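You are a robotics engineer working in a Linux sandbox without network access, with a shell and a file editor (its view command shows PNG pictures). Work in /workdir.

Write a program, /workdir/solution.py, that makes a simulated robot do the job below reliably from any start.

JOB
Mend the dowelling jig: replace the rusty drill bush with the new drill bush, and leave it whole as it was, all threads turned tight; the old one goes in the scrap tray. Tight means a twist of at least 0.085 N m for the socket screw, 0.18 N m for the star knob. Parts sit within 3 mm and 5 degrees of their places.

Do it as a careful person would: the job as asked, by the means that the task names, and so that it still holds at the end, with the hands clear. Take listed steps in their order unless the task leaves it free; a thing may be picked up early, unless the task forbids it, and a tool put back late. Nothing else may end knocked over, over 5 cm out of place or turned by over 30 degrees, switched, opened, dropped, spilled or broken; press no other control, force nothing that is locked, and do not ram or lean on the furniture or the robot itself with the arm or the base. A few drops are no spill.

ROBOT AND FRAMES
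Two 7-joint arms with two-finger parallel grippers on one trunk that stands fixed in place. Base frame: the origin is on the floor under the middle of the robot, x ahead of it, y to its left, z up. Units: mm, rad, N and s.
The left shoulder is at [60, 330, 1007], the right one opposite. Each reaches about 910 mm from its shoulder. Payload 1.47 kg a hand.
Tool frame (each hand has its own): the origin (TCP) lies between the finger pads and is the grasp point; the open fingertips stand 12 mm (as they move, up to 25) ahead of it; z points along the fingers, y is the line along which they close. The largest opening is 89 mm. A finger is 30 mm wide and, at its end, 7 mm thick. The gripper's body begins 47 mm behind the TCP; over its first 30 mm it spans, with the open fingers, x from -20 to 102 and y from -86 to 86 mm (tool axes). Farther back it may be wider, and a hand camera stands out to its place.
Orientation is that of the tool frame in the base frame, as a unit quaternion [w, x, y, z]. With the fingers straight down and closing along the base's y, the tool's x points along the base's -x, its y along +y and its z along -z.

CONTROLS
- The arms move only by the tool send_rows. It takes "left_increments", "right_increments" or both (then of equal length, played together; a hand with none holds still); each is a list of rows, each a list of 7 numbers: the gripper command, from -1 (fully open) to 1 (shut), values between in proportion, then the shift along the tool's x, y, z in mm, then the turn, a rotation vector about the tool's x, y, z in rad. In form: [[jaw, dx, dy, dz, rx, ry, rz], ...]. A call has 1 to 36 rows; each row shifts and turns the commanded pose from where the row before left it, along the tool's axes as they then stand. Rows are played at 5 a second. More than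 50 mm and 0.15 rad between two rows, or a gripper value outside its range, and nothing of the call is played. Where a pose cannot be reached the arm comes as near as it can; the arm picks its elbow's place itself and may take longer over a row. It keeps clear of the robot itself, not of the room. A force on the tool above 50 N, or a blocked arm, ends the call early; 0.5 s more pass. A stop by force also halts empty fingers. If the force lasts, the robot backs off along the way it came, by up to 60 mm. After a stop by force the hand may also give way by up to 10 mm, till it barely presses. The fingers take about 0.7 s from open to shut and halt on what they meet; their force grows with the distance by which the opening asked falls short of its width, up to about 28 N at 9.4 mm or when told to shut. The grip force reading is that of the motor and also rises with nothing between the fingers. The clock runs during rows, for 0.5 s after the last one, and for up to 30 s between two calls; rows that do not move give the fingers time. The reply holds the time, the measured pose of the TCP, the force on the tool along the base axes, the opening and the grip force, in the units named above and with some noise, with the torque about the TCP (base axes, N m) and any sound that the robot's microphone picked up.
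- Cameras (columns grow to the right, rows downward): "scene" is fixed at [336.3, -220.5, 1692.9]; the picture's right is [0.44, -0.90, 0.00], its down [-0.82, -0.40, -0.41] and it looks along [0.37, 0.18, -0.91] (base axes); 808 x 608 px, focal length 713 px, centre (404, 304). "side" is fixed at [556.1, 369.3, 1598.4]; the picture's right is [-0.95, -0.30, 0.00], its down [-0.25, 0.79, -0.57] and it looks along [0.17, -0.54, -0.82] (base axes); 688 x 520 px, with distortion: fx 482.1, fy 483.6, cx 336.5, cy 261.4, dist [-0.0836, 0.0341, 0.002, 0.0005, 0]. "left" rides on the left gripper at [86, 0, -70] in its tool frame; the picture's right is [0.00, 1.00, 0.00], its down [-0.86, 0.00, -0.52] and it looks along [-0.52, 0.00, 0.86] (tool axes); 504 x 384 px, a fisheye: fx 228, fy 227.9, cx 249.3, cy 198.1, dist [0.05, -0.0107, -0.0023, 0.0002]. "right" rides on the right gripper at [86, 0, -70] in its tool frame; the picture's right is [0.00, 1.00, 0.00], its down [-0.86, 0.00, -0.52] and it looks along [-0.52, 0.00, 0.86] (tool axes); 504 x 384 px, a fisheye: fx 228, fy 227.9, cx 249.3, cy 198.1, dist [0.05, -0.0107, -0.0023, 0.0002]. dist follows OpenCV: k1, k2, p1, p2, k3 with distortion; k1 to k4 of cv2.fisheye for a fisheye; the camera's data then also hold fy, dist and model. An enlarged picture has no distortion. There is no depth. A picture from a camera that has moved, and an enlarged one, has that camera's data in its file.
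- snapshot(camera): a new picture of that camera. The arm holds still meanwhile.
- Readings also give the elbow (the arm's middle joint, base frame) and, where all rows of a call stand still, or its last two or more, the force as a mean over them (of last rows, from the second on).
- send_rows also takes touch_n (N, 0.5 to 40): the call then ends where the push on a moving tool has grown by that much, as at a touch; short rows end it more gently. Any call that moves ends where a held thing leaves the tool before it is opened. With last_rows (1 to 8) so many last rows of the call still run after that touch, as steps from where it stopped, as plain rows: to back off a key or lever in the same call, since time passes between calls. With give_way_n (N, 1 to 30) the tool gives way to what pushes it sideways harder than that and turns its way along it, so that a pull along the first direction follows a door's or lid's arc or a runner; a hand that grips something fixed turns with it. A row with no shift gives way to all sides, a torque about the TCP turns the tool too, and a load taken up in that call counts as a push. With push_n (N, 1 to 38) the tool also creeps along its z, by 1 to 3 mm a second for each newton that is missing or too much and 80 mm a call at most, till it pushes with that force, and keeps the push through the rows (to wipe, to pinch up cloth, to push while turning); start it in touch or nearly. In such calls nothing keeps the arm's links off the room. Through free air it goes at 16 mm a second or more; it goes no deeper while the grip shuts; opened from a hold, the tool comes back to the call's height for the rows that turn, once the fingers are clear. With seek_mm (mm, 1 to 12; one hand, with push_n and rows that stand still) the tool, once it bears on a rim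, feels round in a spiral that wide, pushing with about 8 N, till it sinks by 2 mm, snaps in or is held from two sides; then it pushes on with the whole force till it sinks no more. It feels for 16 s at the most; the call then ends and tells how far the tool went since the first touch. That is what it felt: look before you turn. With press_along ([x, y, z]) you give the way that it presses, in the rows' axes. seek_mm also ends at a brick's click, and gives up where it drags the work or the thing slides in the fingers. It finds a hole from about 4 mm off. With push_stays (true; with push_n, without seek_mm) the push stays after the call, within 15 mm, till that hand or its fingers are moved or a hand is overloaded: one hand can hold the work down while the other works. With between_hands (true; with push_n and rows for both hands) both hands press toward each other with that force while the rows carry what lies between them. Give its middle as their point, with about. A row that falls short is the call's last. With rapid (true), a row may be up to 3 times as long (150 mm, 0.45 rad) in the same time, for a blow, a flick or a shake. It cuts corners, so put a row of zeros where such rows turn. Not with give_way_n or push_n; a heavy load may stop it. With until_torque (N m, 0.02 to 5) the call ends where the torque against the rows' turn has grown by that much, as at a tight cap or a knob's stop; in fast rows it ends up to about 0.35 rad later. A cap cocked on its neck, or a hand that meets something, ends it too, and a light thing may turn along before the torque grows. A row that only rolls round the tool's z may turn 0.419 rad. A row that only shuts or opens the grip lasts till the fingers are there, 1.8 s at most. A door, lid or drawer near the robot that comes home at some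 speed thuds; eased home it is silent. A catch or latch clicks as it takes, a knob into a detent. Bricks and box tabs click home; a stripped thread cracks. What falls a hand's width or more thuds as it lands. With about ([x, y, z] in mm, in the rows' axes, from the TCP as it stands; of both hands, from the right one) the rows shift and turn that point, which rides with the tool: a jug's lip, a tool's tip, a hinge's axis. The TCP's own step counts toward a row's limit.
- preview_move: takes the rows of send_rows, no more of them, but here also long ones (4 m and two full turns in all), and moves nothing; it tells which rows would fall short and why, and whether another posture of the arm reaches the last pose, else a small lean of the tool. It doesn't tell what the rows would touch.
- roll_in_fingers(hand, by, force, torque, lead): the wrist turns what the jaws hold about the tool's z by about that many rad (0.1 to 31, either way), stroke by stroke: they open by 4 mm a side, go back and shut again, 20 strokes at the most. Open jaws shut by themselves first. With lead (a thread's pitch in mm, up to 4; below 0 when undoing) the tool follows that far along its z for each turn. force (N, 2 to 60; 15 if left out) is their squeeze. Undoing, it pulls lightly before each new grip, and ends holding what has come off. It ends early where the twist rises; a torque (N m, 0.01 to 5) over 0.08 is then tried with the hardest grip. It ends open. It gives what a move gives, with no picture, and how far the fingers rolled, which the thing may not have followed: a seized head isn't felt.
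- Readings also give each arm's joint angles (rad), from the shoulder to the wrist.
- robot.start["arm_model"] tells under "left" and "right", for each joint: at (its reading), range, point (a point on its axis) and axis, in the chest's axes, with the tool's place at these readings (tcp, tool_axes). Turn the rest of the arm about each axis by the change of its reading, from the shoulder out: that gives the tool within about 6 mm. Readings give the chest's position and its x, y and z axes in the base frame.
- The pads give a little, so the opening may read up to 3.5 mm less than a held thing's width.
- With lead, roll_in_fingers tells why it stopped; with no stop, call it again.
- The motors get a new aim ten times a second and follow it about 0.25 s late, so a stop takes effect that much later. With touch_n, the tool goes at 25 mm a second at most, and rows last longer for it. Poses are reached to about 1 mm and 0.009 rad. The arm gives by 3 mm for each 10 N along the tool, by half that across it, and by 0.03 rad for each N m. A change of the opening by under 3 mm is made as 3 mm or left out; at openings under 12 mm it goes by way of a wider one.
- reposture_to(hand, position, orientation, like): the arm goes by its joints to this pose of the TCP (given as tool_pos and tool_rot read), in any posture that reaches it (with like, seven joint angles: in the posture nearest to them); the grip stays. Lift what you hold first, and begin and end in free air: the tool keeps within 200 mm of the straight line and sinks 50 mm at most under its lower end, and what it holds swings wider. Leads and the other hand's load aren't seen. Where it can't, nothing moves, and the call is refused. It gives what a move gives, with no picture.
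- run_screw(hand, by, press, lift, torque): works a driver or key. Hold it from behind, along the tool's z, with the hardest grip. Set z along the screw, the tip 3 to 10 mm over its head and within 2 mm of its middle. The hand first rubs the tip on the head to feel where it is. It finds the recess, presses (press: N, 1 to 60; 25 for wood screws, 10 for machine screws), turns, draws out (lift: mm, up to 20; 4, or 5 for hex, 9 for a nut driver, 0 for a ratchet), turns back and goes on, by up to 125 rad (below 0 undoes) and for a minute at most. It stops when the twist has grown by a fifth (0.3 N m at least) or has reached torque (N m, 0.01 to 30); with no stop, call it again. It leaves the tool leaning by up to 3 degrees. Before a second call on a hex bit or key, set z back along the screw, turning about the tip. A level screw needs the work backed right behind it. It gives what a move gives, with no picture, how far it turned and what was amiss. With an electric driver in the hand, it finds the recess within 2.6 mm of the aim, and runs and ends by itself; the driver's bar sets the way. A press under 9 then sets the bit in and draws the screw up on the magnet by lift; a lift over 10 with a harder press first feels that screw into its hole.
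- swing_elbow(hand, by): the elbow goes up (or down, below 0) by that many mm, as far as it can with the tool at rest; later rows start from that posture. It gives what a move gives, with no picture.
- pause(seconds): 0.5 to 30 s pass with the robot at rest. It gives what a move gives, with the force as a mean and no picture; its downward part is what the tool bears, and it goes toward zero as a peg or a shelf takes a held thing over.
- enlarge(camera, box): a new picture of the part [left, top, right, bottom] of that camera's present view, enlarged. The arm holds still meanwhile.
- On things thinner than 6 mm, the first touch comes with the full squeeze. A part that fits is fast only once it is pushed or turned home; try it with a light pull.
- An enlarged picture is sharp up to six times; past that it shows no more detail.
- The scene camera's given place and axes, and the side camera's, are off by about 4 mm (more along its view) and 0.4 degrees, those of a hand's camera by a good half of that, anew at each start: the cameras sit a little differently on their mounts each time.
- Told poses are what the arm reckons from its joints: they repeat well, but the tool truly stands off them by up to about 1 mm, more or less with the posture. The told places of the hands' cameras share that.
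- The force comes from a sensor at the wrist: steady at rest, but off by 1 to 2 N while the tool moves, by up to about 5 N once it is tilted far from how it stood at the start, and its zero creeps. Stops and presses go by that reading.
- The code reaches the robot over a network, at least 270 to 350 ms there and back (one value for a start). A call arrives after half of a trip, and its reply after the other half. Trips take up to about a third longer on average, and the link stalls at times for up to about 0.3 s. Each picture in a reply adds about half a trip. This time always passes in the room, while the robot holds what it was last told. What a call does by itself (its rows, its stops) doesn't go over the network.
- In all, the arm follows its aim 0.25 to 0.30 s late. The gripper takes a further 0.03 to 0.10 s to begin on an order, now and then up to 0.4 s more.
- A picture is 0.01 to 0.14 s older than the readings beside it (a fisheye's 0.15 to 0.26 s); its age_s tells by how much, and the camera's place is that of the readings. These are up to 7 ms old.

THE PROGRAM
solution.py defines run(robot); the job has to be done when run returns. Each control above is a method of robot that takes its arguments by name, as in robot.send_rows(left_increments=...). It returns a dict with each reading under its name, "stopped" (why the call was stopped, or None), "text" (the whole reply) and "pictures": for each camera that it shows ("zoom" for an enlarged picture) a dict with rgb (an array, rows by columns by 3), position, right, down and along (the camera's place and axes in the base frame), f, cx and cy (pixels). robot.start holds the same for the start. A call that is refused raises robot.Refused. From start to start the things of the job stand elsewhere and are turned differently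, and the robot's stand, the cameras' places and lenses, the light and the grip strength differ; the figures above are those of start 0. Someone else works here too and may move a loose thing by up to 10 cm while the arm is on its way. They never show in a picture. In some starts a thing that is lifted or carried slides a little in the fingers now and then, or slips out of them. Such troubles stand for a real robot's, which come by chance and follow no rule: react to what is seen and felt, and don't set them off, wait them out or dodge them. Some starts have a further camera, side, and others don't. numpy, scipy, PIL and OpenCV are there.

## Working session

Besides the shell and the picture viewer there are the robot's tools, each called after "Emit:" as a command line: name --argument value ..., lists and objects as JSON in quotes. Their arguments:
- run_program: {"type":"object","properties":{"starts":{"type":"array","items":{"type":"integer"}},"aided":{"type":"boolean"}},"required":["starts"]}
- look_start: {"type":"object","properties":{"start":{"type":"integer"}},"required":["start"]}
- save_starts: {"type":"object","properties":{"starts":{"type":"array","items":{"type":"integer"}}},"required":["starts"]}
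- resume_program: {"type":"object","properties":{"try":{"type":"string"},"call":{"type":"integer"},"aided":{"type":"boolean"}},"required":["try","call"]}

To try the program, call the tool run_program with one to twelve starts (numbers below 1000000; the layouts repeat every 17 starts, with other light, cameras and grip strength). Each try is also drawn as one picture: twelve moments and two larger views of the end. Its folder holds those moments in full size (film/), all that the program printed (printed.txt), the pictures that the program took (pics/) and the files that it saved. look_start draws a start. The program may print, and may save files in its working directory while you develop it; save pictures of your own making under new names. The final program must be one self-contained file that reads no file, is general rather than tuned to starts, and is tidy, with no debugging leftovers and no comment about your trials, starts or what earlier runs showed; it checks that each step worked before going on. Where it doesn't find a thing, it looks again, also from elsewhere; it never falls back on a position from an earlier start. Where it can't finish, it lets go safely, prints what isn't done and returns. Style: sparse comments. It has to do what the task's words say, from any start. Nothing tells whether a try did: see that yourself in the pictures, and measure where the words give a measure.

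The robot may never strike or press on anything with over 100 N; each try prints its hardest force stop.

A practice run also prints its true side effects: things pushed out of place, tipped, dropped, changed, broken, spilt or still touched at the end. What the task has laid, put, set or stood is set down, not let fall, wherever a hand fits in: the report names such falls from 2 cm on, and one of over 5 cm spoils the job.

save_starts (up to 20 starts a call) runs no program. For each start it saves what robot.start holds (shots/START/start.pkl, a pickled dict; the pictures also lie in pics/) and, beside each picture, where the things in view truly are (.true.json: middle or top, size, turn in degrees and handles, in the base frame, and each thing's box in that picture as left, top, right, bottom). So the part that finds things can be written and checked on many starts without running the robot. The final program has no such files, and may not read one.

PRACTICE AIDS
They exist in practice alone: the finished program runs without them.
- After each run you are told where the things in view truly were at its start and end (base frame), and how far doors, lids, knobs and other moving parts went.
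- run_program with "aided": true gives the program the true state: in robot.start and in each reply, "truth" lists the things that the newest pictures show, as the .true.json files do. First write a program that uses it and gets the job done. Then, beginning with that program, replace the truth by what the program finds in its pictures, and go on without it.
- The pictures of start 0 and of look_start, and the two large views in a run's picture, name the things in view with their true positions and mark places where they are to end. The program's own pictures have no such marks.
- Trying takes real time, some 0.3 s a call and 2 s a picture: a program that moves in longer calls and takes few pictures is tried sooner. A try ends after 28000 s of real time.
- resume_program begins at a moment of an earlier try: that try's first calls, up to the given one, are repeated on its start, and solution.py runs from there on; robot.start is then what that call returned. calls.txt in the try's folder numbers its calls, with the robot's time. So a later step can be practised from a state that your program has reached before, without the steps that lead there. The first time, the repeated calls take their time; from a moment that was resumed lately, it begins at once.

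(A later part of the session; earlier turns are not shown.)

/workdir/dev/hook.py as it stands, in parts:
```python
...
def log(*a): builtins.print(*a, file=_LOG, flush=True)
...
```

```bash
cd /workdir; cat > lg.sh <<'E'
#!/bin/bash
# lg.sh run from to
awk -v a=$2 -v b=${3:-9999} '/^#/{n=substr($1,2)+0} n>=a&&n<=b' runs/$1/log.txt | sed -e 's/<work<run//; s/<work//; s/(right hand): the force on the tool changed.*/TOUCH/; s/(left hand): the force on the tool changed.*/TOUCH/; s/stopped in row/row/; s/_zoom<//; s/true yaw/ty/; s/  */ /g' | cut -c1-${W:-170}
E
chmod +x lg.sh; ./lg.sh 016_start0 96 135; echo ...; ./lg.sh 016_start0 184
```

```text
#96 290s r move<withdraw<let_go<put x2 p[ 613.2 -178.5 802.2] tilt0.4 r 1.02 w26.7 F[ 0.7 -0.4 -0.2] Tz0.0 
 plan stop bar right w18 at [ 613. -179. 782.] slope 0 roll 1.02 -> [ 613. -179. 782.] slope 0 roll 1.02 0.0s
>>> undo the screws
 plan socket screw right w10 at [581. -70. 819.] slope 0 roll 1.18 -> [581. -70. 819.] slope 0 roll 1.18 0.1s
#97 293s r travel<go<approach<thread x9 p[581.4 -70.1 869.1] tilt0.2 r 1.19 w60.1 F[ 0.7 -0.3 0.3] Tz0.01 
#98 enlarge right [120, 0, 350, 230] measure<see<approach
 match[20] jig 0.93 moved 0.1 c[ 635. -104. 782.5] yaw -41.2 tilt 0.0 | err [-2. 1. 0.5] ty -41.0 tilt 0
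#99 enlarge right [226, 159, 277, 210] refine<_refine<approach
 refine[21] socket screw True 0.95 moved [-0.09 -0.1 0. ] c[585.5 -74.1 786. ] yaw -41.2 tilt 0.0 | err [-1.5 0.9 0. ] ty -41.0 tilt 0
#100 296s r move<approach<thread<undo x3 p[580.1 -69.5 828.2] tilt0.3 r 1.18 w15.2 F[ 0.7 -0.2 0. ] Tz0.01 
#101 297s r feel<approach<thread<undo x3 {'touch_n': 4.0} p[580.2 -69.7 819.4] tilt0.1 r 1.18 w15.2 F[ 0.5 -0.2 0.1] Tz0.01 
#102 300s r regrip<undo<free_screws x10 p[591.1 -69.2 818.9] tilt0.2 r 2.79 w15.2 F[ 0.7 -0.2 0. ] Tz0.01 
#103 301s r regrip<undo<free_screws x1 p[589.9 -69.6 820.2] tilt0.1 r 2.79 w15.2 F[ 0.7 -0.1 -0.2] Tz0.01 
#104 302s r shut<regrip<undo<free_screws x1 p[590.5 -70.7 819.9] tilt0.1 r 2.79 w8.7 F[ 1.8 -1.1 0. ] Tz0.04 
#105 306s r stroke<undo<free_screws x14 p[583.3 -80.7 820.5] tilt0.2 r -0.83 w8.4 F[ 2.1 -0.1 1.5] Tz0.01 
#106 310s r regrip<undo<free_screws x17 p[589.8 -69.6 818.4] tilt0.2 r 2.82 w14.9 F[ 0.4 -0.1 0.3] Tz0.01 
#107 311s r regrip<undo<free_screws x1 p[590. -69.7 819.4] tilt0.1 r 2.82 w14.9 F[ 0.2 0. -0.1] Tz0.01 
#108 313s r shut<regrip<undo<free_screws x1 p[590.3 -70. 819.5] tilt0.1 r 2.82 w9.9 F[ 0.7 -0.5 0. ] Tz0.01 
#109 316s r stroke<undo<free_screws x14 p[582.6 -81.7 820.2] tilt0.4 r -0.83 w9.9 F[-1.2 -3.9 2.3] Tz0.0 
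#110 321s r regrip<undo<free_screws x17 p[589.6 -68.6 818.1] tilt0.3 r 2.82 w14.9 F[ 0.5 -0.1 0.6] Tz0.0 
#111 322s r regrip<undo<free_screws x1 p[590.1 -69.6 818.2] tilt0.3 r 2.81 w14.9 F[0.8 0. 0.5] Tz0.01 
#112 323s r shut<regrip<undo<free_screws x1 p[590. -69.6 818.9] tilt0.3 r 2.81 w9.6 F[0.6 0. 0.3] Tz0.0 
#113 327s r stroke<undo<free_screws x14 p[582.8 -81.7 819.6] tilt0.5 r -0.83 w8.7 F[-2.3 -3.3 2.5] Tz0.02 
#114 332s r regrip<undo<free_screws x17 p[589.8 -68.8 818.4] tilt0.1 r 2.81 w14.9 F[ 0.6 -0.4 0.1] Tz0.01 
#115 333s r regrip<undo<free_screws x1 p[590.1 -70.1 819.8] tilt0.1 r 2.81 w14.9 F[ 0.2 -0.2 0.2] Tz0.01 
#116 334s r shut<regrip<undo<free_screws x1 p[590. -69.9 819.7] tilt0.1 r 2.81 w9.6 F[0.1 0. 0.3] Tz0.0 
#117 338s r stroke<undo<free_screws x14 p[583. -81.6 820.4] tilt0.4 r -0.84 w9.9 F[-0.5 -2.7 0.4] Tz0.02 
#118 342s r regrip<undo<free_screws x17 p[590.3 -68.8 818.3] tilt0.3 r 2.82 w14.9 F[ 0.6 -0.1 0. ] Tz0.01 
#119 343s r regrip<undo<free_screws x1 p[590.3 -69.7 819.4] tilt0.3 r 2.82 w14.9 F[ 0.8 -0.1 -0.1] Tz0.01 
#120 344s r shut<regrip<undo<free_screws x1 p[590.2 -69.6 819.3] tilt0.3 r 2.82 w9.6 F[ 1.2 -0.9 -0. ] Tz0.02 
#121 348s r stroke<undo<free_screws x14 p[582.7 -81.6 819.8] tilt0.4 r -0.83 w9.6 F[ 0.5 -2.5 0. ] Tz0.0 
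#122 353s r regrip<undo<free_screws x17 p[589.7 -69.3 819.7] tilt0.1 r 2.81 w15.5 F[ 0.4 -0.4 0.1] Tz0.0 
#123 354s r shut<regrip<undo<free_screws x1 p[589.9 -69.6 819.8] tilt0.1 r 2.81 w9.6 F[ 0.8 -0.5 0. ] Tz0.02 
#124 358s r stroke<undo<free_screws x14 p[582.8 -81.2 820. ] tilt0.2 r -0.83 w9.6 F[ 1.3 -3.4 1.4] Tz0.0 
#125 362s r regrip<undo<free_screws x17 p[589. -69.2 819.5] tilt0.1 r 2.81 w14.9 F[ 0.7 -0.3 -0.1] Tz0.0 
#126 363s r regrip<undo<free_screws x1 p[589.9 -68.9 819.5] tilt0.1 r 2.81 w14.9 F[ 0.6 -0.3 0.2] Tz0.01 
#127 364s r shut<regrip<undo<free_screws x1 p[590.2 -69.1 819.6] tilt0.1 r 2.81 w9.6 F[ 0.9 -0.4 -0. ] Tz0.0 
#128 368s r stroke<undo<free_screws x14 p[582.8 -81.6 820. ] tilt0.3 r -0.83 w9.6 F[-2.4 -2.8 2.4] Tz0.02 
#129 373s r regrip<undo<free_screws x17 p[589.7 -69.1 819.3] tilt0.1 r 2.82 w14.9 F[ 0.6 -0.2 0.1] Tz0.01 
#130 374s r shut<regrip<undo<free_screws x1 p[589.7 -69.1 819.4] tilt0.1 r 2.82 w9.6 F[ 0.8 -0.4 0.2] Tz0.02 
#131 378s r stroke<undo<free_screws x14 p[582.7 -81.1 819.8] tilt0.0 r -0.83 w9.6 F[ 0.6 -2.7 -0.1] Tz0.01 
#132 380s r is_free<undo<free_screws x4 p[582.1 -80.4 820.4] tilt0.1 r -0.83 w9.6 F[ 2.1 -1.2 -5.4] Tz-0.01 
#133 381s r is_free<undo<free_screws x1 p[582.4 -79. 819.7] tilt0.0 r -0.83 w9.6 F[-1.3 0. -0.1] Tz0.02 
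#134 385s r regrip<undo<free_screws x17 p[588.8 -68.7 818.9] tilt0.1 r 2.81 w14.3 F[ 0.6 -0.2 0. ] Tz0.02 
#135 386s r regrip<undo<free_screws x1 p[590.2 -69. 819.9] tilt0.1 r 2.81 w14.3 F[ 0.3 -0.4 -0.3] Tz0.01 
...
#184 506s r regrip<undo<free_screws x17 p[ 665.1 -150.9 818.5] tilt0.4 r 2.79 w15.2 F[ 0.5 -0.7 0.1] Tz0.0 
#185 508s r regrip<undo<free_screws x1 p[ 665.2 -150.7 819.9] tilt0.4 r 2.79 w15.5 F[ 0.3 -0.3 -0.1] Tz0.01 
#186 509s r shut<regrip<undo<free_screws x1 p[ 665.1 -150.6 819.9] tilt0.4 r 2.79 w9.6 F[ 0.4 -0.3 -0.1] Tz0.0 
#187 512s r stroke<undo<free_screws x14 p[ 671.9 -141. 820.2] tilt0.3 r -0.99 w9.6 F[-0.3 -0.3 2.2] Tz-0.01 
#188 514s r is_free<undo<free_screws x4 p[ 671.7 -141.2 820.3] tilt0.3 r -0.99 w9.6 F[ 1.8 -0.1 -3.6] Tz0.01 
#189 515s r is_free<undo<free_screws x1 p[ 671.7 -141.2 820.3] tilt0.3 r -0.99 w9.6 F[-0.4 -1.1 -0.3] Tz0.01 
#190 520s r regrip<undo<free_screws x17 p[ 664.9 -151.5 818.5] tilt0.3 r 2.79 w14.9 F[ 0.5 -0.6 -0.2] Tz0.01 
#191 521s r regrip<undo<free_screws x1 p[ 665.3 -150.2 819.7] tilt0.3 r 2.79 w14.9 F[ 0.4 -0.6 -0.3] Tz0.0 
#192 522s r shut<regrip<undo<free_screws x1 p[ 665.4 -150.5 819.5] tilt0.3 r 2.79 w9.6 F[ 0.7 -0.9 -0.4] Tz0.0 
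#193 526s r stroke<undo<free_screws x14 p[ 671.9 -142. 819.3] tilt0.1 r -0.99 w9.6 F[-1.2 -2.1 0.3] Tz0.0 
#194 527s r is_free<undo<free_screws x4 p[ 671.6 -141.7 821.1] tilt0.3 r -0.99 w9.6 F[-1.2 -2.7 -0.8] Tz0.0 
#195 528s r is_free<undo<free_screws x1 p[ 671.9 -141.6 820. ] tilt0.2 r -0.99 w9.6 F[-1.8 -3. 0. ] Tz0.0 
#196 530s r release<free_screws x1 p[ 672.4 -140.3 820.1] tilt0.4 r -0.99 w14.9 F[-0.2 -1.8 -0.3] Tz0.01 
#197 531s r move<withdraw<free_screws x2 p[ 672.1 -140.7 840.4] tilt0.4 r -0.99 w14.9 F[ 0.9 -0.6 -0.5] Tz0.0 
>>> take the keeper plate off
 plan keeper plate right w52 at [ 634. -102. 807.] slope 0 roll 1.09 -> [673. -19. 773.] slope 0 roll 1.18 0.0s
#198 536s r travel<go<approach<take x20 p[ 634.5 -102.1 869.9] tilt0.4 r 1.08 w64.5 F[ 0.5 -0.5 -0.7] Tz0.01 
#199 enlarge right [155, 73, 351, 270] measure<see<approach
 match[24] jig 0.84 moved 1.3 c[ 633.1 -101. 782.5] yaw -41.6 tilt 0.0 | err [-0.9 1. 0.5] ty -41.0 tilt 0
#200 enlarge right [165, 86, 343, 264] refine<_refine<approach
 refine[25] keeper plate True 0.78 moved [-0.15 0.22 0. ] c[ 633. -100.8 792.5] yaw -41.7 tilt 0.0 | err [-2. 0.2 0.5] ty -42.0 tilt 6
#201 539s r move<approach<take<lift_off x2 p[ 632.6 -100.8 832.8] tilt0.4 r 1.11 w64.5 F[ 0.6 -0.2 -0.5] Tz0.0 
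#202 542s r feel<approach<take<lift_off x7 {'touch_n': 4.0} p[ 632.8 -100.7 807.4] tilt0.3 r 1.11 w64.5 F[ 0.6 -0.7 0. ] Tz0.0 
#203 544s r shut<take<lift_off x1 p[ 633. -100.4 807.8] tilt0.2 r 1.10 w52.4 F[ 0.2 -0.9 1.2] Tz0.01 
#204 546s r draw_out<lift_off x9 {'touch_n': 5.5} p[ 632.9 -101.4 844.1] tilt0.2 r 1.11 w52.4 F[ 0.5 -0.8 -2.1] Tz0.0 
#205 549s r travel<go<put<lift_off x9 p[673.2 -18.5 789.9] tilt0.1 r 1.18 w52.4 F[ 0.9 -1. -2. ] Tz-0.01 
#206 552s r feel<put<lift_off x12 {'touch_n': 3} p[673.6 -18.7 776.5] tilt0.1 r 1.18 w52.4 F[ 0.6 -0.8 -1.5] Tz0.0 row 10 TOUCH
#207 553s r release<let_go<put<lift_off x1 p[673.8 -18.7 776.6] tilt0.1 r 1.18 w63.9 F[ 0.6 -0.8 -0.3] Tz0.0 
#208 554s r move<withdraw<let_go<put x2 p[673.2 -18.3 804.4] tilt0.1 r 1.18 w63.9 F[ 0.4 -1. -0.5] Tz0.0 
 plan keeper plate right w52 at [674. -19. 773.] slope 0 roll 1.18 -> [674. -19. 773.] slope 0 roll 1.18 0.0s
>>> tell the rusty bush
#209 558s r travel<go<pick_rusty x16 p[ 577.3 -123.1 889.1] tilt0.1 r 0.00 w88.7 F[ 0.4 -0.7 -0.5] Tz0.0 
#210 enlarge right [146, 0, 359, 213] measure<see<pick_rusty
 match[26] jig 0.90 moved 0.4 c[ 632.7 -100.9 782.5] yaw -41.4 tilt 0.0 | err [-1.3 1.1 0.5] ty -41.0 tilt 0
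#211 enlarge right [150, 0, 354, 204] pick_rusty
>>> scrap the rusty bush
 plan rusty bush right w14 at [ 623. -110. 810.] slope 10 roll -0.14 -> [ 786. -348. 804.] slope 10 roll 0.07 1.4s
#212 563s r travel<go<approach<take x4 p[ 623.6 -110.1 868.7] tilt10.0 r -0.14 w60.1 F[ 0.8 -0.3 0. ] Tz0.02 
#213 enlarge right [144, 78, 351, 284] measure<see<approach
 match[28] jig 0.88 moved 0.1 c[ 632.7 -100.8 782.5] yaw -41.3 tilt 0.0 | err [-1.3 1.2 0.5] ty -41.0 tilt 0
#214 enlarge right [225, 175, 276, 226] refine<_refine<approach
 refine[29] rusty bush True 0.89 moved [-0.15 -0.19 0. ] c[ 625.9 -108.5 779. ] yaw -41.3 tilt 0.0 | err [-1.1 0.5 0. ] ty -42.0 tilt 0
#215 566s r move<approach<take<scrap x3 p[ 620.1 -111.5 828.3] tilt10.0 r -0.14 w22.0 F[ 0.6 -0.5 0.3] Tz0.03 
#216 568s r feel<approach<take<scrap x5 {'touch_n': 4.0} p[ 622.1 -110.1 816. ] tilt10.0 r -0.14 w22.0 F[ 0.5 -0.7 -0.1] Tz0.03 row 5 TOUCH
>>> the fingers met something over the rusty bush
#217 569s r release<recover x1 p[ 622.3 -110.1 816. ] tilt10.0 r -0.14 w22.0 F[ 0.6 -0.6 -0.2] Tz0.02 
#218 571s r move<recover x5 p[ 622. -110.9 856. ] tilt10.1 r -0.14 w22.0 F[ 0.5 -0.7 -0.1] Tz0.02 
 plan rusty bush right w14 at [ 623. -110. 810.] slope 10 roll -0.04 -> [ 786. -349. 804.] slope 10 roll -0.12 1.5s
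#219 574s r travel<go<approach<take x2 p[ 622.6 -109.1 868.7] tilt10.1 r -0.04 w60.1 F[ 0.7 -0.8 -0.2] Tz0.02 
#220 enlarge right [145, 77, 351, 283] measure<see<approach
 match[30] jig 0.89 moved 0.1 c[ 632.7 -100.9 782.5] yaw -41.3 tilt 0.0 | err [-1.3 1.1 0.5] ty -41.0 tilt 0
#221 enlarge right [226, 175, 278, 226] refine<_refine<approach
 refine[31] rusty bush True 0.92 moved [-0.16 0.17 0. ] c[ 625.8 -108.5 779. ] yaw -41.3 tilt 0.0 | err [-1.2 0.5 0. ] ty -42.0 tilt 0
#222 577s r move<approach<take<scrap x3 p[ 620.2 -111.1 828.4] tilt9.9 r -0.05 w22.0 F[ 0.7 -0.7 -0.3] Tz0.03 
#223 579s r feel<approach<take<scrap x5 {'touch_n': 4.0} p[ 623.3 -109.4 813.9] tilt9.9 r -0.04 w22.0 F[ 0.6 -0.6 0.1] Tz0.03 row 5 TOUCH
>>> the fingers met something over the rusty bush
#224 580s r release<recover x1 p[ 622.5 -109.9 814.3] tilt9.9 r -0.04 w22.0 F[ 1.1 -0.3 0.6] Tz0.01 
#225 582s r move<recover x5 p[ 622.4 -110. 853.5] tilt9.9 r -0.04 w22.0 F[ 0.5 -0.9 -0.4] Tz0.02 
>>> Not done: scrap the rusty bush, fit the new bush, fit the keeper plate, run the screws down, tighten the screws, put the key back, fit the stop bar, fit and tighten t
#226 587s r travel<park<leave x19 p[ 579.7 -540.1 980.2] tilt0.0 r -0.00 w22.0 F[ 0.9 -0.1 -0.5] Tz-0.01 
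sag -0.2999999999999545 cpu 78.791499167
```

```bash
cd /workdir; ./lg.sh 016_start8 25 42; ./lg.sh 016_start8 92; ./lg.sh 016_start2 30 40; ./lg.sh 016_start13 29 36
```

```text
#25 enlarge left [215, 89, 276, 150] confirm<search<find
 match[13] new bush 0.80 moved 5.2 c[764.9 215.1 760. ] yaw 7.2 tilt 0.0 | err [-1.1 0.1 -9. ] ty -169.0 tilt 0
 match[13] new bush 0.81 moved 3.5 c[767. 214.9 769. ] yaw 1.3 tilt 0.0 | err [ 1. -0.1 0. ] ty -169.0 tilt 0
 match[13] new bush 0.80 moved 5.2 c[764.9 215.1 760. ] yaw 7.2 tilt 0.0 | err [-1.1 0.1 -9. ] ty -169.0 tilt 0
 match[13] new bush 0.28 moved 19.9 c[758.1 224. 749.9] yaw 20.0 tilt 81.4 | err [ -7.9 9. -19.1] ty -169.0 tilt 0
 match[13] new bush 0.30 moved 12.6 c[757.5 223.8 749.9] yaw 25.2 tilt 81.4 | err [ -8.5 8.8 -19.1] ty -169.0 tilt 0
 match[13] new bush 0.41 moved 15.3 c[757. 211.3 749.9] yaw 96.9 tilt 81.4 | err [ -9. -3.7 -19.1] ty -169.0 tilt 0
 match[13] new bush 0.41 moved 15.1 c[758.2 207.3 749.9] yaw 134.2 tilt 81.4 | err [ -7.8 -7.7 -19.1] ty -169.0 tilt 0
 match[13] new bush 0.48 moved 11.3 c[768. 205.7 749.9] yaw -166.6 tilt 81.4 | err [ 2. -9.3 -19.1] ty -169.0 tilt 0
 match[13] new bush 0.43 moved 15.7 c[766.4 207.3 749.9] yaw -154.9 tilt 81.4 | err [ 0.4 -7.7 -19.1] ty -169.0 tilt 0
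 match[13] new bush 0.42 moved 8.7 c[772.4 212.1 749.9] yaw -102.0 tilt 81.4 | err [ 6.4 -2.9 -19.1] ty -169.0 tilt 0
 match[13] new bush 0.31 moved 6.4 c[771.3 219.7 749.9] yaw -67.7 tilt 81.4 | err [ 5.3 4.7 -19.1] ty -169.0 tilt 0
 match[13] new bush 0.42 moved 12.5 c[762.3 205.9 750.3] yaw -21.6 tilt 95.2 | err [ -3.7 -9.1 -18.7] ty -169.0 tilt 0
 match[13] new bush 0.35 moved 15.6 c[770. 208.4 750.3] yaw 66.1 tilt 95.2 | err [ 4. -6.6 -18.7] ty -169.0 tilt 0
 match[13] new bush 0.37 moved 3.5 c[772.7 212.9 750.3] yaw 76.0 tilt 95.2 | err [ 6.7 -2.1 -18.7] ty -169.0 tilt 0
 match[13] new bush 0.39 moved 15.5 c[758.6 206.3 750.3] yaw 142.6 tilt 95.2 | err [ -7.4 -8.7 -18.7] ty -169.0 tilt 0
 match[13] new bush 0.39 moved 20.4 c[760.4 205.3 750.3] yaw 152.0 tilt 95.2 | err [ -5.6 -9.7 -18.7] ty -169.0 tilt 0
 match[13] new bush 0.41 moved 15.7 c[765.8 204.4 750.3] yaw -144.9 tilt 95.2 | err [ -0.2 -10.6 -18.7] ty -169.0 tilt 0
 match[13] new bush 0.36 moved 7.4 c[773.1 212.7 750.3] yaw -98.9 tilt 95.2 | err [ 7.1 -2.3 -18.7] ty -169.0 tilt 0
 match[13] new bush 0.39 moved 15.1 c[758.9 206.7 750.3] yaw -42.2 tilt 95.2 | err [ -7.1 -8.3 -18.7] ty -169.0 tilt 0
 match[13] new bush 0.76 moved 5.5 c[764.7 215. 760. ] yaw 21.4 tilt 180.0 | err [-1.3 0. -9. ] ty -169.0 tilt 0
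 match[13] new bush 0.81 moved 3.5 c[767. 214.9 769. ] yaw 1.3 tilt 0.0 | err [ 1. -0.1 0. ] ty -169.0 tilt 0
 match[13] new bush 0.35 moved 7.8 c[769.8 223.9 758.9] yaw -15.4 tilt 81.4 | err [ 3.8 8.9 -10.1] ty -169.0 tilt 0
 match[13] new bush 0.45 moved 16.7 c[757.5 219.8 758.9] yaw 64.1 tilt 81.4 | err [ -8.5 4.8 -10.1] ty -169.0 tilt 0
 match[13] new bush 0.46 moved 15.1 c[757.6 220. 758.9] yaw 64.2 tilt 81.4 | err [ -8.4 5. -10.1] ty -169.0 tilt 0
 match[13] new bush 0.39 moved 16.8 c[761.1 204.4 758.9] yaw 152.4 tilt 81.4 | err [ -4.9 -10.6 -10.1] ty -169.0 tilt 0
 match[13] new bush 0.40 moved 12.3 c[770.2 205.9 758.9] yaw -162.1 tilt 81.4 | err [ 4.2 -9.1 -10.1] ty -169.0 tilt 0
 match[13] new bush 0.41 moved 12.7 c[770.2 208.9 758.9] yaw -155.1 tilt 81.4 | err [ 4.2 -6.1 -10.1] ty -169.0 tilt 0
 match[13] new bush 0.35 moved 9.6 c[773.6 219.8 758.9] yaw -73.3 tilt 81.4 | err [ 7.6 4.8 -10.1] ty -169.0 tilt 0
 match[13] new bush 0.37 moved 7.7 c[772.7 220.6 758.9] yaw -69.7 tilt 81.4 | err [ 6.7 5.6 -10.1] ty -169.0 tilt 0
 match[13] new bush 0.36 moved 9.6 c[767.5 210.5 759.3] yaw 11.2 tilt 95.2 | err [ 1.5 -4.5 -9.7] ty -169.0 tilt 0
 match[13] new bush 0.46 moved 12.7 c[759.3 224.3 759.3] yaw 42.7 tilt 95.2 | err [-6.7 9.3 -9.7] ty -169.0 tilt 0
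 match[13] new bush 0.39 moved 13.6 c[757.4 212.2 759.3] yaw 90.6 tilt 95.2 | err [-8.6 -2.8 -9.7] ty -169.0 tilt 0
 match[13] new bush 0.44 moved 15.0 c[760.3 205.8 759.3] yaw 140.9 tilt 95.2 | err [-5.7 -9.2 -9.7] ty -169.0 tilt 0
 match[13] new bush 0.43 moved 18.9 c[762.1 205.3 759.3] yaw 152.0 tilt 95.2 | err [-3.9 -9.7 -9.7] ty -169.0 tilt 0
 match[13] new bush 0.40 moved 11.7 c[757.8 220.2 759.3] yaw -117.8 tilt 95.2 | err [-8.2 5.2 -9.7] ty -169.0 tilt 0
 match[13] new bush 0.39 moved 9.1 c[776. 212.5 759.3] yaw -98.7 tilt 95.2 | err [10. -2.5 -9.7] ty -169.0 tilt 0
 match[13] new bush 0.38 moved 14.3 c[762.8 205.3 759.3] yaw -28.4 tilt 95.2 | err [-3.2 -9.7 -9.7] ty -169.0 tilt 0
 match[13] new bush 0.74 moved 3.6 c[766.8 214.9 769. ] yaw 10.3 tilt 180.0 | err [ 0.8 -0.1 0. ] ty -169.0 tilt 0
>>> feel the height of the jig
 plan jig right w56 at [622. 20. 790.] slope 0 roll -0.32 -> [599. -74. 790.] slope 0 roll -0.63 0.0s
#26 124s l travel<park<go<approach x14 p[579.2 540.1 979.7] tilt0.5 r 0.00 w88.7 F[0. 0.2 0.1] Tz0.0 
#27 129s r travel<go<approach<take x22 p[620.4 20.3 868.5] tilt0.3 r -0.31 w71.9 F[-0.2 0. 0.1] Tz0.0 
#28 enlarge right [152, 13, 373, 233] measure<see<approach
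 match[14] jig 0.94 moved 0.2 c[648.6 52.3 782.5] yaw -129.9 tilt 0.0 | err [ 0.6 -0.7 0.5] ty -130.0 tilt 0
#29 131s r move<approach<take<drag x1 p[622.1 19.8 859.2] tilt0.3 r -0.32 w71.9 F[0. 0.4 0. ] Tz0.02 
#30 136s r feel<approach<take<drag x18 {'touch_n': 4.0} p[622.1 19.8 788.9] tilt0.3 r -0.32 w71.9 F[0. 0.4 0.1] Tz0.01 
#31 137s r shut<take<drag<arrange x1 p[620.5 21.2 789.5] tilt0.3 r -0.32 w56.0 F[-1.5 1.8 0.4] Tz0.07 
#32 141s r drag<arrange<level x23 {'touch_n': 8} p[610.4 -30.5 789.5] tilt0.3 r -0.48 w56.0 F[-4.9 -5.3 4.2] Tz0.22 row 12 TOUCH
#33 143s r release<let_go<drag<arrange x1 p[610.5 -30.4 789.5] tilt0.3 r -0.48 w71.6 F[-0.2 0.5 -0.2] Tz0.01 
#34 145s r move<withdraw<let_go<drag x6 p[611. -26. 868.] tilt0.3 r -0.48 w71.6 F[ 0. 0.2 -0.3] Tz0.0 
#35 enlarge right [155, 20, 373, 238] measure<see<drag
 match[15] jig 0.93 moved 1.5 c[635.2 4. 782.5] yaw -123.5 tilt 0.0 | err [ 1.2 -1. 0.5] ty -124.0 tilt 0
#36 151s r travel<park<leave<drag x22 p[ 582.3 -539.8 979.9] tilt0.5 r -0.01 w71.6 F[-0.1 0.6 -0.4] Tz0.01 
#37 enlarge scene [94, 0, 771, 608] locate_board<follow_board<drag
>>> the jig does not slide freely
 plan jig right w56 at [658. 39. 790.] slope 0 roll -0.43 -> [631. 23. 790.] slope 0 roll -0.63 0.0s
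#38 160s r travel<go<approach<take x23 p[658.2 38.6 867.8] tilt0.5 r -0.43 w71.6 F[-0.2 -0.2 -0.4] Tz0.02 
#39 enlarge right [169, 125, 339, 295] measure<see<approach
 match[17] jig 0.90 moved 0.4 c[635.3 3.7 782.5] yaw -123.6 tilt 0.0 | err [ 1.3 -1.3 0.5] ty -124.0 tilt 0
#40 162s r move<approach<take<drag x1 p[658.4 38.5 860.1] tilt0.3 r -0.43 w71.6 F[ 0. 0.3 -0.1] Tz0.01 
#41 166s r feel<approach<take<drag x18 {'touch_n': 4.0} p[658.7 39.1 790.5] tilt0.3 r -0.44 w71.6 F[ 0. 0.4 -0.1] Tz0.02 
#42 169s r shut<take<drag<arrange x1 p[657.8 40. 790.5] tilt0.5 r -0.44 w56.0 F[-1.3 1.9 0.2] Tz-0.08 
#92 294s r shut<regrip<undo<remove_knob x1 p[635.1 -24.2 843. ] tilt0.4 r 2.44 w27.5 F[2.2 0. 0. ] Tz0.01 
#93 297s r stroke<undo<remove_knob x14 p[631.9 -21.6 843.4] tilt0.6 r -2.80 w27.5 F[-2.8 1.2 0.5] Tz0.0 
#94 299s r is_free<undo<remove_knob x4 p[631.8 -21.6 843.4] tilt0.6 r -2.80 w27.5 F[-0.6 3. -4.3] Tz0.0 
#95 300s r is_free<undo<remove_knob x1 p[631.9 -21.7 843.4] tilt0.6 r -2.80 w27.5 F[-2.2 1.6 -0.3] Tz0.02 
#96 305s r regrip<undo<remove_knob x17 p[634. -23.6 842. ] tilt0.4 r 2.43 w39.1 F[ 0. 0.1 -0.1] Tz0.02 
#97 306s r shut<regrip<undo<remove_knob x1 p[633.1 -22.5 842.3] tilt0.4 r 2.43 w27.5 F[-1.8 0.1 0.8] Tz0.03 
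#98 310s r stroke<undo<remove_knob x14 p[632.5 -22.5 843.1] tilt0.7 r -2.81 w27.5 F[-1.8 2.7 -0.5] Tz0.02 
#99 311s r is_free<undo<remove_knob x4 p[634.3 -23.2 846.3] tilt0.5 r -2.80 w27.5 F[-0. 0.2 -0.4] Tz0.01 
#100 312s r is_free<undo<remove_knob x1 p[634.1 -23.1 843.9] tilt0.5 r -2.80 w27.5 F[ 0. 0.4 -0.4] Tz0.01 
#101 313s r move<remove_knob x1 p[633.9 -23.2 851.7] tilt0.5 r -2.80 w27.5 F[ 0.1 0. -0.7] Tz0.01 
#102 318s r travel<go<put<set_aside x17 p[582.9 67.5 815.9] tilt3.2 r -1.03 w27.5 F[-14.5 -14.6 42.9] Tz-0.52 
>>> the right arm did not get there (None)
#103 320s r travel<go<put<set_aside x4 p[589.2 72.5 830.4] tilt4.0 r -1.03 w27.5 F[0.8 0.7 5.5] Tz0.02 row 2 (right hand): the force on the tool passed its limit at 61 N 
>>> the right arm did not get there (row 2 (right hand): the force on the tool passed its limit at 61 N (the readings are from after the stop); the commanded pose is now 
#104 322s r travel<go<put<set_aside x4 p[572.9 62.2 774.3] tilt0.8 r -1.04 w27.5 F[-2.6 -1.7 7.9] Tz0.0 
>>> the right arm did not get there (None)
 plan star knob right w28 at [573. 62. 780.] slope 1 roll 0.01 -> [578. 67. 782.] slope 0 roll 0.27 0.1s
#105 326s r travel<go<approach<take x12 p[573.2 62.4 863.7] tilt1.3 r 0.00 w27.5 F[ 0. 0.4 -0.7] Tz0.03 
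#106 enlarge right [208, 207, 302, 302] measure<see<approach
 match[23] star knob 0.91 moved 3.0 c[572.3 59.1 847.8] yaw 37.4 tilt 1.8 | err [ 0.3 -1.9 -1.2] ty -22.0 tilt 1
 plan star knob right w28 at [573. 60. 870.] slope 2 roll -0.00 -> [578. 67. 782.] slope 0 roll 0.26 0.1s
#107 329s r travel<go<approach<take x2 p[572.3 59.7 914. ] tilt1.7 r 0.00 w27.5 F[ 0.1 0.1 -0.2] Tz0.02 
#108 enlarge right [212, 211, 305, 304] measure<see<approach
 match[24] star knob 0.93 moved 0.2 c[571.2 56.5 898.1] yaw 37.3 tilt 2.1 | err [-0.8 -2.5 -1.9] ty -22.0 tilt 1
 plan star knob right w28 at [572. 57. 920.] slope 2 roll -0.00 -> [578. 67. 782.] slope 0 roll 0.26 0.0s
#109 331s r travel<go<approach<take x2 p[571.9 56.8 964.8] tilt2.5 r 0.00 w27.5 F[-0.2 0. -0.7] Tz0.03 
#110 enlarge right [212, 211, 305, 304] measure<see<approach
 match[25] star knob 0.84 moved 0.3 c[570.4 53.4 949. ] yaw 37.5 tilt 2.9 | err [-0.6 -2.6 -2. ] ty -23.0 tilt 2
#111 334s r move<approach<take<fetch x2 p[571.9 54.3 988.8] tilt2.6 r -0.02 w39.1 F[ 0.2 -0.2 -0.3] Tz0.01 
 !! heard: thud
#112 336s r feel<approach<take<fetch x5 {'touch_n': 4.0} p[571.5 53.7 971.6] tilt3.0 r -0.01 w39.1 F[ 0.1 -0.1 -0.1] Tz0.02 
#113 337s r shut<take<fetch<remove_knob x1 p[571.4 53.8 971.6] tilt3.0 r -0.01 w0.0 F[ 0. 0.1 -0. ] Tz0.03 
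>>> the star knob left the fingers
>>> Not done: take the knob off, take the stop bar off, undo the screws, take the keeper plate off, tell the rusty bush, scrap the rusty bush, fit the new bush, fit the k
#114 342s r travel<park<leave x22 p[ 578.1 -540.3 981.9] tilt0.6 r 0.01 w0.0 F[-0.3 -0.1 -0.5] Tz0.02 
sag 0.10000000000002274 cpu 82.540695443
#30 133s r feel<level x10 {'touch_n': 2.5} p[ 716.3 -191.1 856.2] tilt0.1 r -0.01 w13.7 F[ 0. -0.1 0.3] Tz0.0 row 8 TOUCH
#31 134s r move<level x1 p[ 715.5 -191.3 867. ] tilt0.1 r 0.00 w13.7 F[ 0.3 -0.1 -0.2] Tz-0.01 
>>> fetch the new bush
 plan new bush NONE 0.9s
 plan new bush left w14 at [833. 155. 770.] slope 20 roll 1.39 -> [612. -45. 779.] slope 20 roll -0.61 0.7s
#32 141s r travel<park<go<approach x17 p[ 580.1 -540.1 979.2] tilt0.6 r -0.01 w13.7 F[0.4 0.2 0. ] Tz-0.01 
#33 147s l travel<go<approach<take x24 p[832. 154.6 847.8] tilt19.7 r 1.39 w59.9 F[ 0. 0.1 -0.4] Tz0.02 
#34 enlarge left [241, 141, 309, 209] measure<see<approach
 match[15] new bush 0.81 moved 0.7 c[839.9 149. 749.9] yaw 179.8 tilt 81.4 | err [-0.1 1. 0.9] ty 22.0 tilt 82
#35 149s l move<approach<take<fetch x4 p[828.2 156.7 787.6] tilt19.8 r 1.39 w22.1 F[0.1 0.1 0.5] Tz0.02 
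#36 150s l settle<approach<take<fetch x1 p[826.8 156. 787.8] tilt19.8 r 1.39 w22.1 F[ 0.3 -0.3 -0.1] Tz0.04 
#37 153s l feel<approach<take<fetch x8 {'touch_n': 4.0} p[832.6 154.9 769.2] tilt19.8 r 1.39 w22.1 F[ 0.2 -0.1 -0.1] Tz0.02 
#38 154s l shut<take<fetch x1 p[832.6 154.8 769.2] tilt19.7 r 1.39 w18.8 F[ 0.1 -0. -0.1] Tz0.01 
>>> the fingers closed to 18.8 mm on the new bush
#39 156s l release<recover x1 p[832.9 155. 769.5] tilt19.7 r 1.39 w24.9 F[0. 0.1 0.3] Tz0.01 
#40 158s l move<recover x5 p[833.4 155.2 808.2] tilt19.7 r 1.39 w24.9 F[ 0.1 0. -0.3] Tz0.02 
 plan new bush NONE 0.8s
 plan new bush left w14 at [833. 156. 770.] slope 20 roll 1.39 -> [612. -45. 779.] slope 20 roll -0.61 0.8s
#29 130s r move<approach<take<drag x1 p[693.7 -73.8 861.1] tilt0.2 r -1.10 w71.9 F[ 0.2 -1. -0.1] Tz0.0 
#30 131s r settle<approach<take<drag x1 p[693. -72.9 859.2] tilt0.2 r -1.10 w71.9 F[ 0.3 -0.1 0.1] Tz0.02 
#31 135s r feel<approach<take<drag x18 {'touch_n': 4.0} p[693. -72.7 789.4] tilt0.2 r -1.10 w71.9 F[ 0.2 -0.6 -0.1] Tz-0.01 
#32 137s r shut<take<drag<arrange x1 p[692.8 -73. 790. ] tilt0.4 r -1.10 w56.1 F[-2.8 -1.6 1.4] Tz-0.03 
#33 139s r drag<arrange<level x8 {'touch_n': 8} p[691.5 -68.9 790. ] tilt0.1 r -1.09 w56.1 F[-1.7 2.4 0. ] Tz-0.08 row 4 TOUCH
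#34 140s r release<let_go<drag<arrange x1 p[693.1 -72.4 789.8] tilt0.1 r -1.10 w71.6 F[-0.5 -0.1 -0.1] Tz0.01 
#35 142s r move<withdraw<let_go<drag x6 p[692.7 -72.1 867.5] tilt0.3 r -1.10 w71.6 F[ 0. -0.1 0. ] Tz0.0 
#36 enlarge right [167, 126, 336, 295] measure<see<drag
 match[15] jig 0.92 moved 1.0 c[ 688.8 -110.6 782.5] yaw -95.1 tilt 0.0 | err [ 0.8 -1.6 0.5] ty -95.0 tilt 0
```

```bash
cd /workdir && wc -l src/* && cat src/a_geometry.py
```

```text
  258 src/a_geometry.py
  185 src/b_vision.py
  110 src/c_world.py
  215 src/d_arm.py
  178 src/e_bench.py
  346 src/f_hands.py
  550 src/g_job.py
 1842 total
"""Mend the dowelling jig: swap its rusty drill bush for the new one. Units: mm, rad, N."""
from functools import lru_cache

import cv2
import numpy as np
from scipy.spatial import ConvexHull
from scipy.spatial.transform import Rotation

PI = np.pi
UP = np.array([0.0, 0.0, 1.0])


# ---------------------------------------------------------------- geometry

def frame(pos=(0, 0, 0), yaw=0.0, pitch=0.0, roll=0.0):
    cy, sy, cp, sp, cr, sr = (f(a) for a in (yaw, pitch, roll) for f in (np.cos, np.sin))
    return np.array([[cy * cp, cy * sp * sr - sy * cr, cy * sp * cr + sy * sr, pos[0]],
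                     [sy * cp, sy * sp * sr + cy * cr, sy * sp * cr - cy * sr, pos[1]],
                     [-sp, cp * sr, cp * cr, pos[2]], [0, 0, 0, 1]])


def axes(x, y, z, pos):
    T = np.eye(4)
    T[:3] = np.column_stack([x, y, z, pos])
    return T


def twist(shift, turn, about):
    """The motion that turns by a rotation vector about a point and then shifts."""
    T = np.eye(4)
    T[:3, :3] = Rotation.from_rotvec(turn).as_matrix()
    T[:3, 3] = np.add(about, shift) - T[:3, :3] @ about
    return T


def raised(T, height):
    return frame((0, 0, height)) @ T


def carry(T, X):
    return np.asarray(X, float) @ T[:3, :3].T + T[:3, 3]


def rotvec(T):
    return Rotation.from_matrix(T[:3, :3]).as_rotvec()


def yaw_of(T):
    return np.arctan2(T[1, 0], T[0, 0])


def tilt_of(T):
    return np.arccos(np.clip(T[2, 2], -1, 1))


def wrap(angle, period=2 * PI):
    return (angle + period / 2) % period - period / 2


def unit(v):
    return v / (np.linalg.norm(v, axis=-1, keepdims=True) + 1e-12)


def apart(A, B):
    return np.linalg.norm(A[:3, 3] - B[:3, 3])


def grid(*ranges):
    return np.stack(np.meshgrid(*ranges, indexing='ij'), -1).reshape(-1, len(ranges))


def spread(low, high, step):
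    return np.linspace(low, high, int(np.ceil((high - low) / step)) + 1)


inv, norm = np.linalg.inv, np.linalg.norm


# ---------------------------------------------------------------- shapes

class Shape:
    """Convex solids, points on their skin, and edge samples (point, tangent, rounding radius)."""

    def __init__(self, step=2.5):
        self.step, self.solids = step, []
        self.edges, self.skin = np.zeros((0, 7)), np.zeros((0, 3))

    def curve(self, points, tangents, radius=0.0):
        rows = np.column_stack([points, unit(tangents), np.full(len(points), radius)])
        self.edges = np.vstack([self.edges, rows])
        return self

    def line(self, a, b, radius=0.0):
        n = max(2, int(norm(np.subtract(b, a)) / self.step))
        along = np.tile(np.subtract(b, a, dtype=float), (n, 1))
        return self.curve(a + along * (np.arange(n)[:, None] + 0.5) / n, along, radius)

    def ring(self, r, z, at=(0, 0), lobes=0.0, radius=0.0):
        t = np.linspace(0, 2 * PI, 48 if lobes else int(10 + 2 * r), endpoint=False)
        r = r + lobes * np.cos(6 * t)
        points = np.column_stack([at[0] + r * np.cos(t), at[1] + r * np.sin(t), 0 * t + z])
        return self.curve(points, np.roll(points, -1, 0) - np.roll(points, 1, 0), radius)

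    def solid(self, corners):
        planes = np.unique(ConvexHull(corners).equations.round(3), axis=0)
        low, high = corners.min(0), corners.max(0)
        points = grid(*(spread(a, b, 2 * self.step) for a, b in zip(low, high)))
        depth = (points @ planes[:, :3].T + planes[:, 3]).max(1)
        self.skin = np.vstack([self.skin, corners, points[abs(depth) < 0.1]])
        self.solids.append((planes, corners, (low + high) / 2, norm(high - low) / 2))
        return self

    def box(self, length, width, z0, z1, at=(0, 0), radius=0.0):
        low = np.array([at[0] - length / 2, at[1] - width / 2, z0]) + radius
        high = np.array([at[0] + length / 2, at[1] + width / 2, z1]) - radius
        corners = grid(*zip(low, high))
        for i in range(8):
            for bit in (1, 2, 4):
                if not i & bit:
                    self.line(corners[i], corners[i | bit], radius)
        if radius:
            corners = (corners[:, None] + radius * unit(grid(*[(-1.0, 0.0, 1.0)] * 3))).reshape(-1, 3)
        return self.solid(corners[ConvexHull(corners).vertices])

    def rod(self, r, z0, z1, at=(0, 0), chamfer=0.0):
        self.ring(r, z0 + chamfer, at).ring(r, z1 - chamfer, at)
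        return self.line((*at, z0 + chamfer), (*at, z1 - chamfer), r).core(r, z0, z1, at)

    def core(self, r, z0, z1, at=(0, 0)):
        t, z = grid(np.arange(12) * PI / 6, spread(z0, z1, 2 * self.step)).T
        return self.solid(np.column_stack([at[0] + r * np.cos(t), at[1] + r * np.sin(t), z]))

    def add(self, other, T=np.eye(4), outlined=True):
        """Take in another shape at a pose; without outline it only hides and blocks."""
        if outlined:
            edges = other.edges
            self.curve(carry(T, edges[:, :3]), edges[:, 3:6] @ T[:3, :3].T, edges[:, 6])
            self.skin = np.vstack([self.skin, carry(T, other.skin)])
        back = inv(T)
        for planes, corners, mid, size in other.solids:
            self.solids.append((planes @ back, carry(T, corners), carry(T, mid), size))
        return self

    def hides(self, points, eye):
        hidden, rays = np.zeros(len(points), bool), eye - points
        ways = unit(rays)
        for planes, _, mid, size in self.solids:
            to_mid = mid - points
            near = (to_mid ** 2).sum(1) - np.maximum((to_mid * ways).sum(1), 0) ** 2 < size ** 2
            near &= ~hidden
            if near.any():
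                rate = rays[near] @ planes[:, :3].T + 1e-9
                t = -(points[near] @ planes[:, :3].T + planes[:, 3] + 0.15) / rate
                enter = np.where(rate < 0, t, 0).max(1)
                hidden[near] = np.maximum(enter, 0) < np.where(rate > 0, t, 1).min(1)
        return hidden

    def outline(self, T, eye, cover=None, most=None):
        """Base-frame points and tangents of the edges that an eye can see."""
        edges = self.edges
        if most and len(edges) > most:
            edges = edges[np.linspace(0, len(edges) - 1, most).astype(int)]
        local = carry(inv(T), eye)
        rounded = edges[:, 6] > 0
        side = unit(np.cross(edges[:, 3:6], local - edges[:, :3])) * edges[:, 6:]
        points = np.vstack([edges[:, :3] + side, (edges[:, :3] - side)[rounded]])
        tangents = np.vstack([edges[:, 3:6], edges[rounded, 3:6]])
        seen = ~self.hides(points, local)
        points, tangents = carry(T, points[seen]), tangents[seen] @ T[:3, :3].T
        seen = np.ones(len(points), bool) if cover is None else ~cover.hides(points, eye)
        return points[seen], tangents[seen]


BUSH_SEATS = [(-32, -10), (0, -10), (32, -10)]
SCREW_SEATS = [(-57, -10), (57, -10)]
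STUD, PINS = (0, 17), [(-40, 17), (40, 17)]


def body_shape():
    shape = Shape().box(144, 56, 0, 30).rod(3, 30, 67, STUD, 0.8)
    for at in BUSH_SEATS:
        shape.ring(7.5, 30, at)
    return shape


def plate_shape():
    shape = Shape().box(136, 52, 0, 10)
    for at in PINS:
        shape.rod(3, 10, 19, at, 0.8)
    for at in BUSH_SEATS:
        shape.ring(7.7, 10, at)
    return shape


def bar_shape():
    shape = Shape().box(100, 18, 0, 16)
    for u, z in grid((-40, 0, 40), (0, 16)):
        shape.ring(3.7, z, (u, 0))
    return shape


def knob_shape():
    shape = Shape().rod(7, 0, 8).core(12.1, 8.5, 22)
    for turn in range(3):
        shape.add(Shape().box(28.5, 7, 9, 21.5), frame(yaw=turn * PI / 3), False)
    return shape.ring(13.85, 9, lobes=1.75).ring(12.5, 20.8, lobes=1.75, radius=1.2)


def bush_shape():
    shape = Shape(1.5).rod(7, 0.8, 20).rod(10, 20, 24).rod(7, 24, 39.2).core(6.2, 0, 40)
    return shape.ring(6.2, 40).ring(6.2, 0).ring(4.1, 39.9).ring(4.1, 0.1)


def screw_shape():
    return Shape(1.5).rod(3, 0, 20).rod(5, 20, 26, chamfer=0.3)


def key_shape():
    return Shape().box(76, 20, 94, 114, radius=4).rod(2.7, 0, 94)


def block_shape():
    return Shape().box(36, 40, 0, 45).ring(3.5, 45)


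def holder_shape():
    return Shape().box(30, 100, 0, 16)


def board_shape():
    return Shape(6.0).box(310, 640, -9, 0).box(40, 40, 0, 14, (80, 261))


def tray_shape():
    shape = Shape().box(76, 100, 0, 4)
    shape.edges = shape.edges[:0]
    for side in (-1, 1):
        shape.box(4, 104, 0, 22, (side * 40.5, 0), 1.5).box(79, 4, 0, 22, (0, side * 53), 1.5)
    return shape


def tip_ahead(width):
    return float(np.interp(width, [0, 14, 20, 30, 40, 52, 70, 89], [24.5, 25, 25, 24.7, 24, 22.4, 18.5, 12]))


@lru_cache(None)
def finger_shape(width, grow=0.0):
    shape, tip = Shape(2.0), tip_ahead(width) + grow
    for side in (-1, 1):
        for thick, back in ((7, 0), (13, 17), (22, 34), (40, 50)):
            shape.box(30 + 2 * grow, thick + 2 * grow, tip - 60, tip - back, (0, side * (width + thick) / 2))
    return shape


@lru_cache(None)
def hand_points(width):
    body = Shape(3.5).box(44, 172, -110, -45).box(84, 60, -110, -45, (62, 0))
    return np.vstack([finger_shape(width).skin, body.skin, Shape(8.0).core(58, -300, -110).skin])
```

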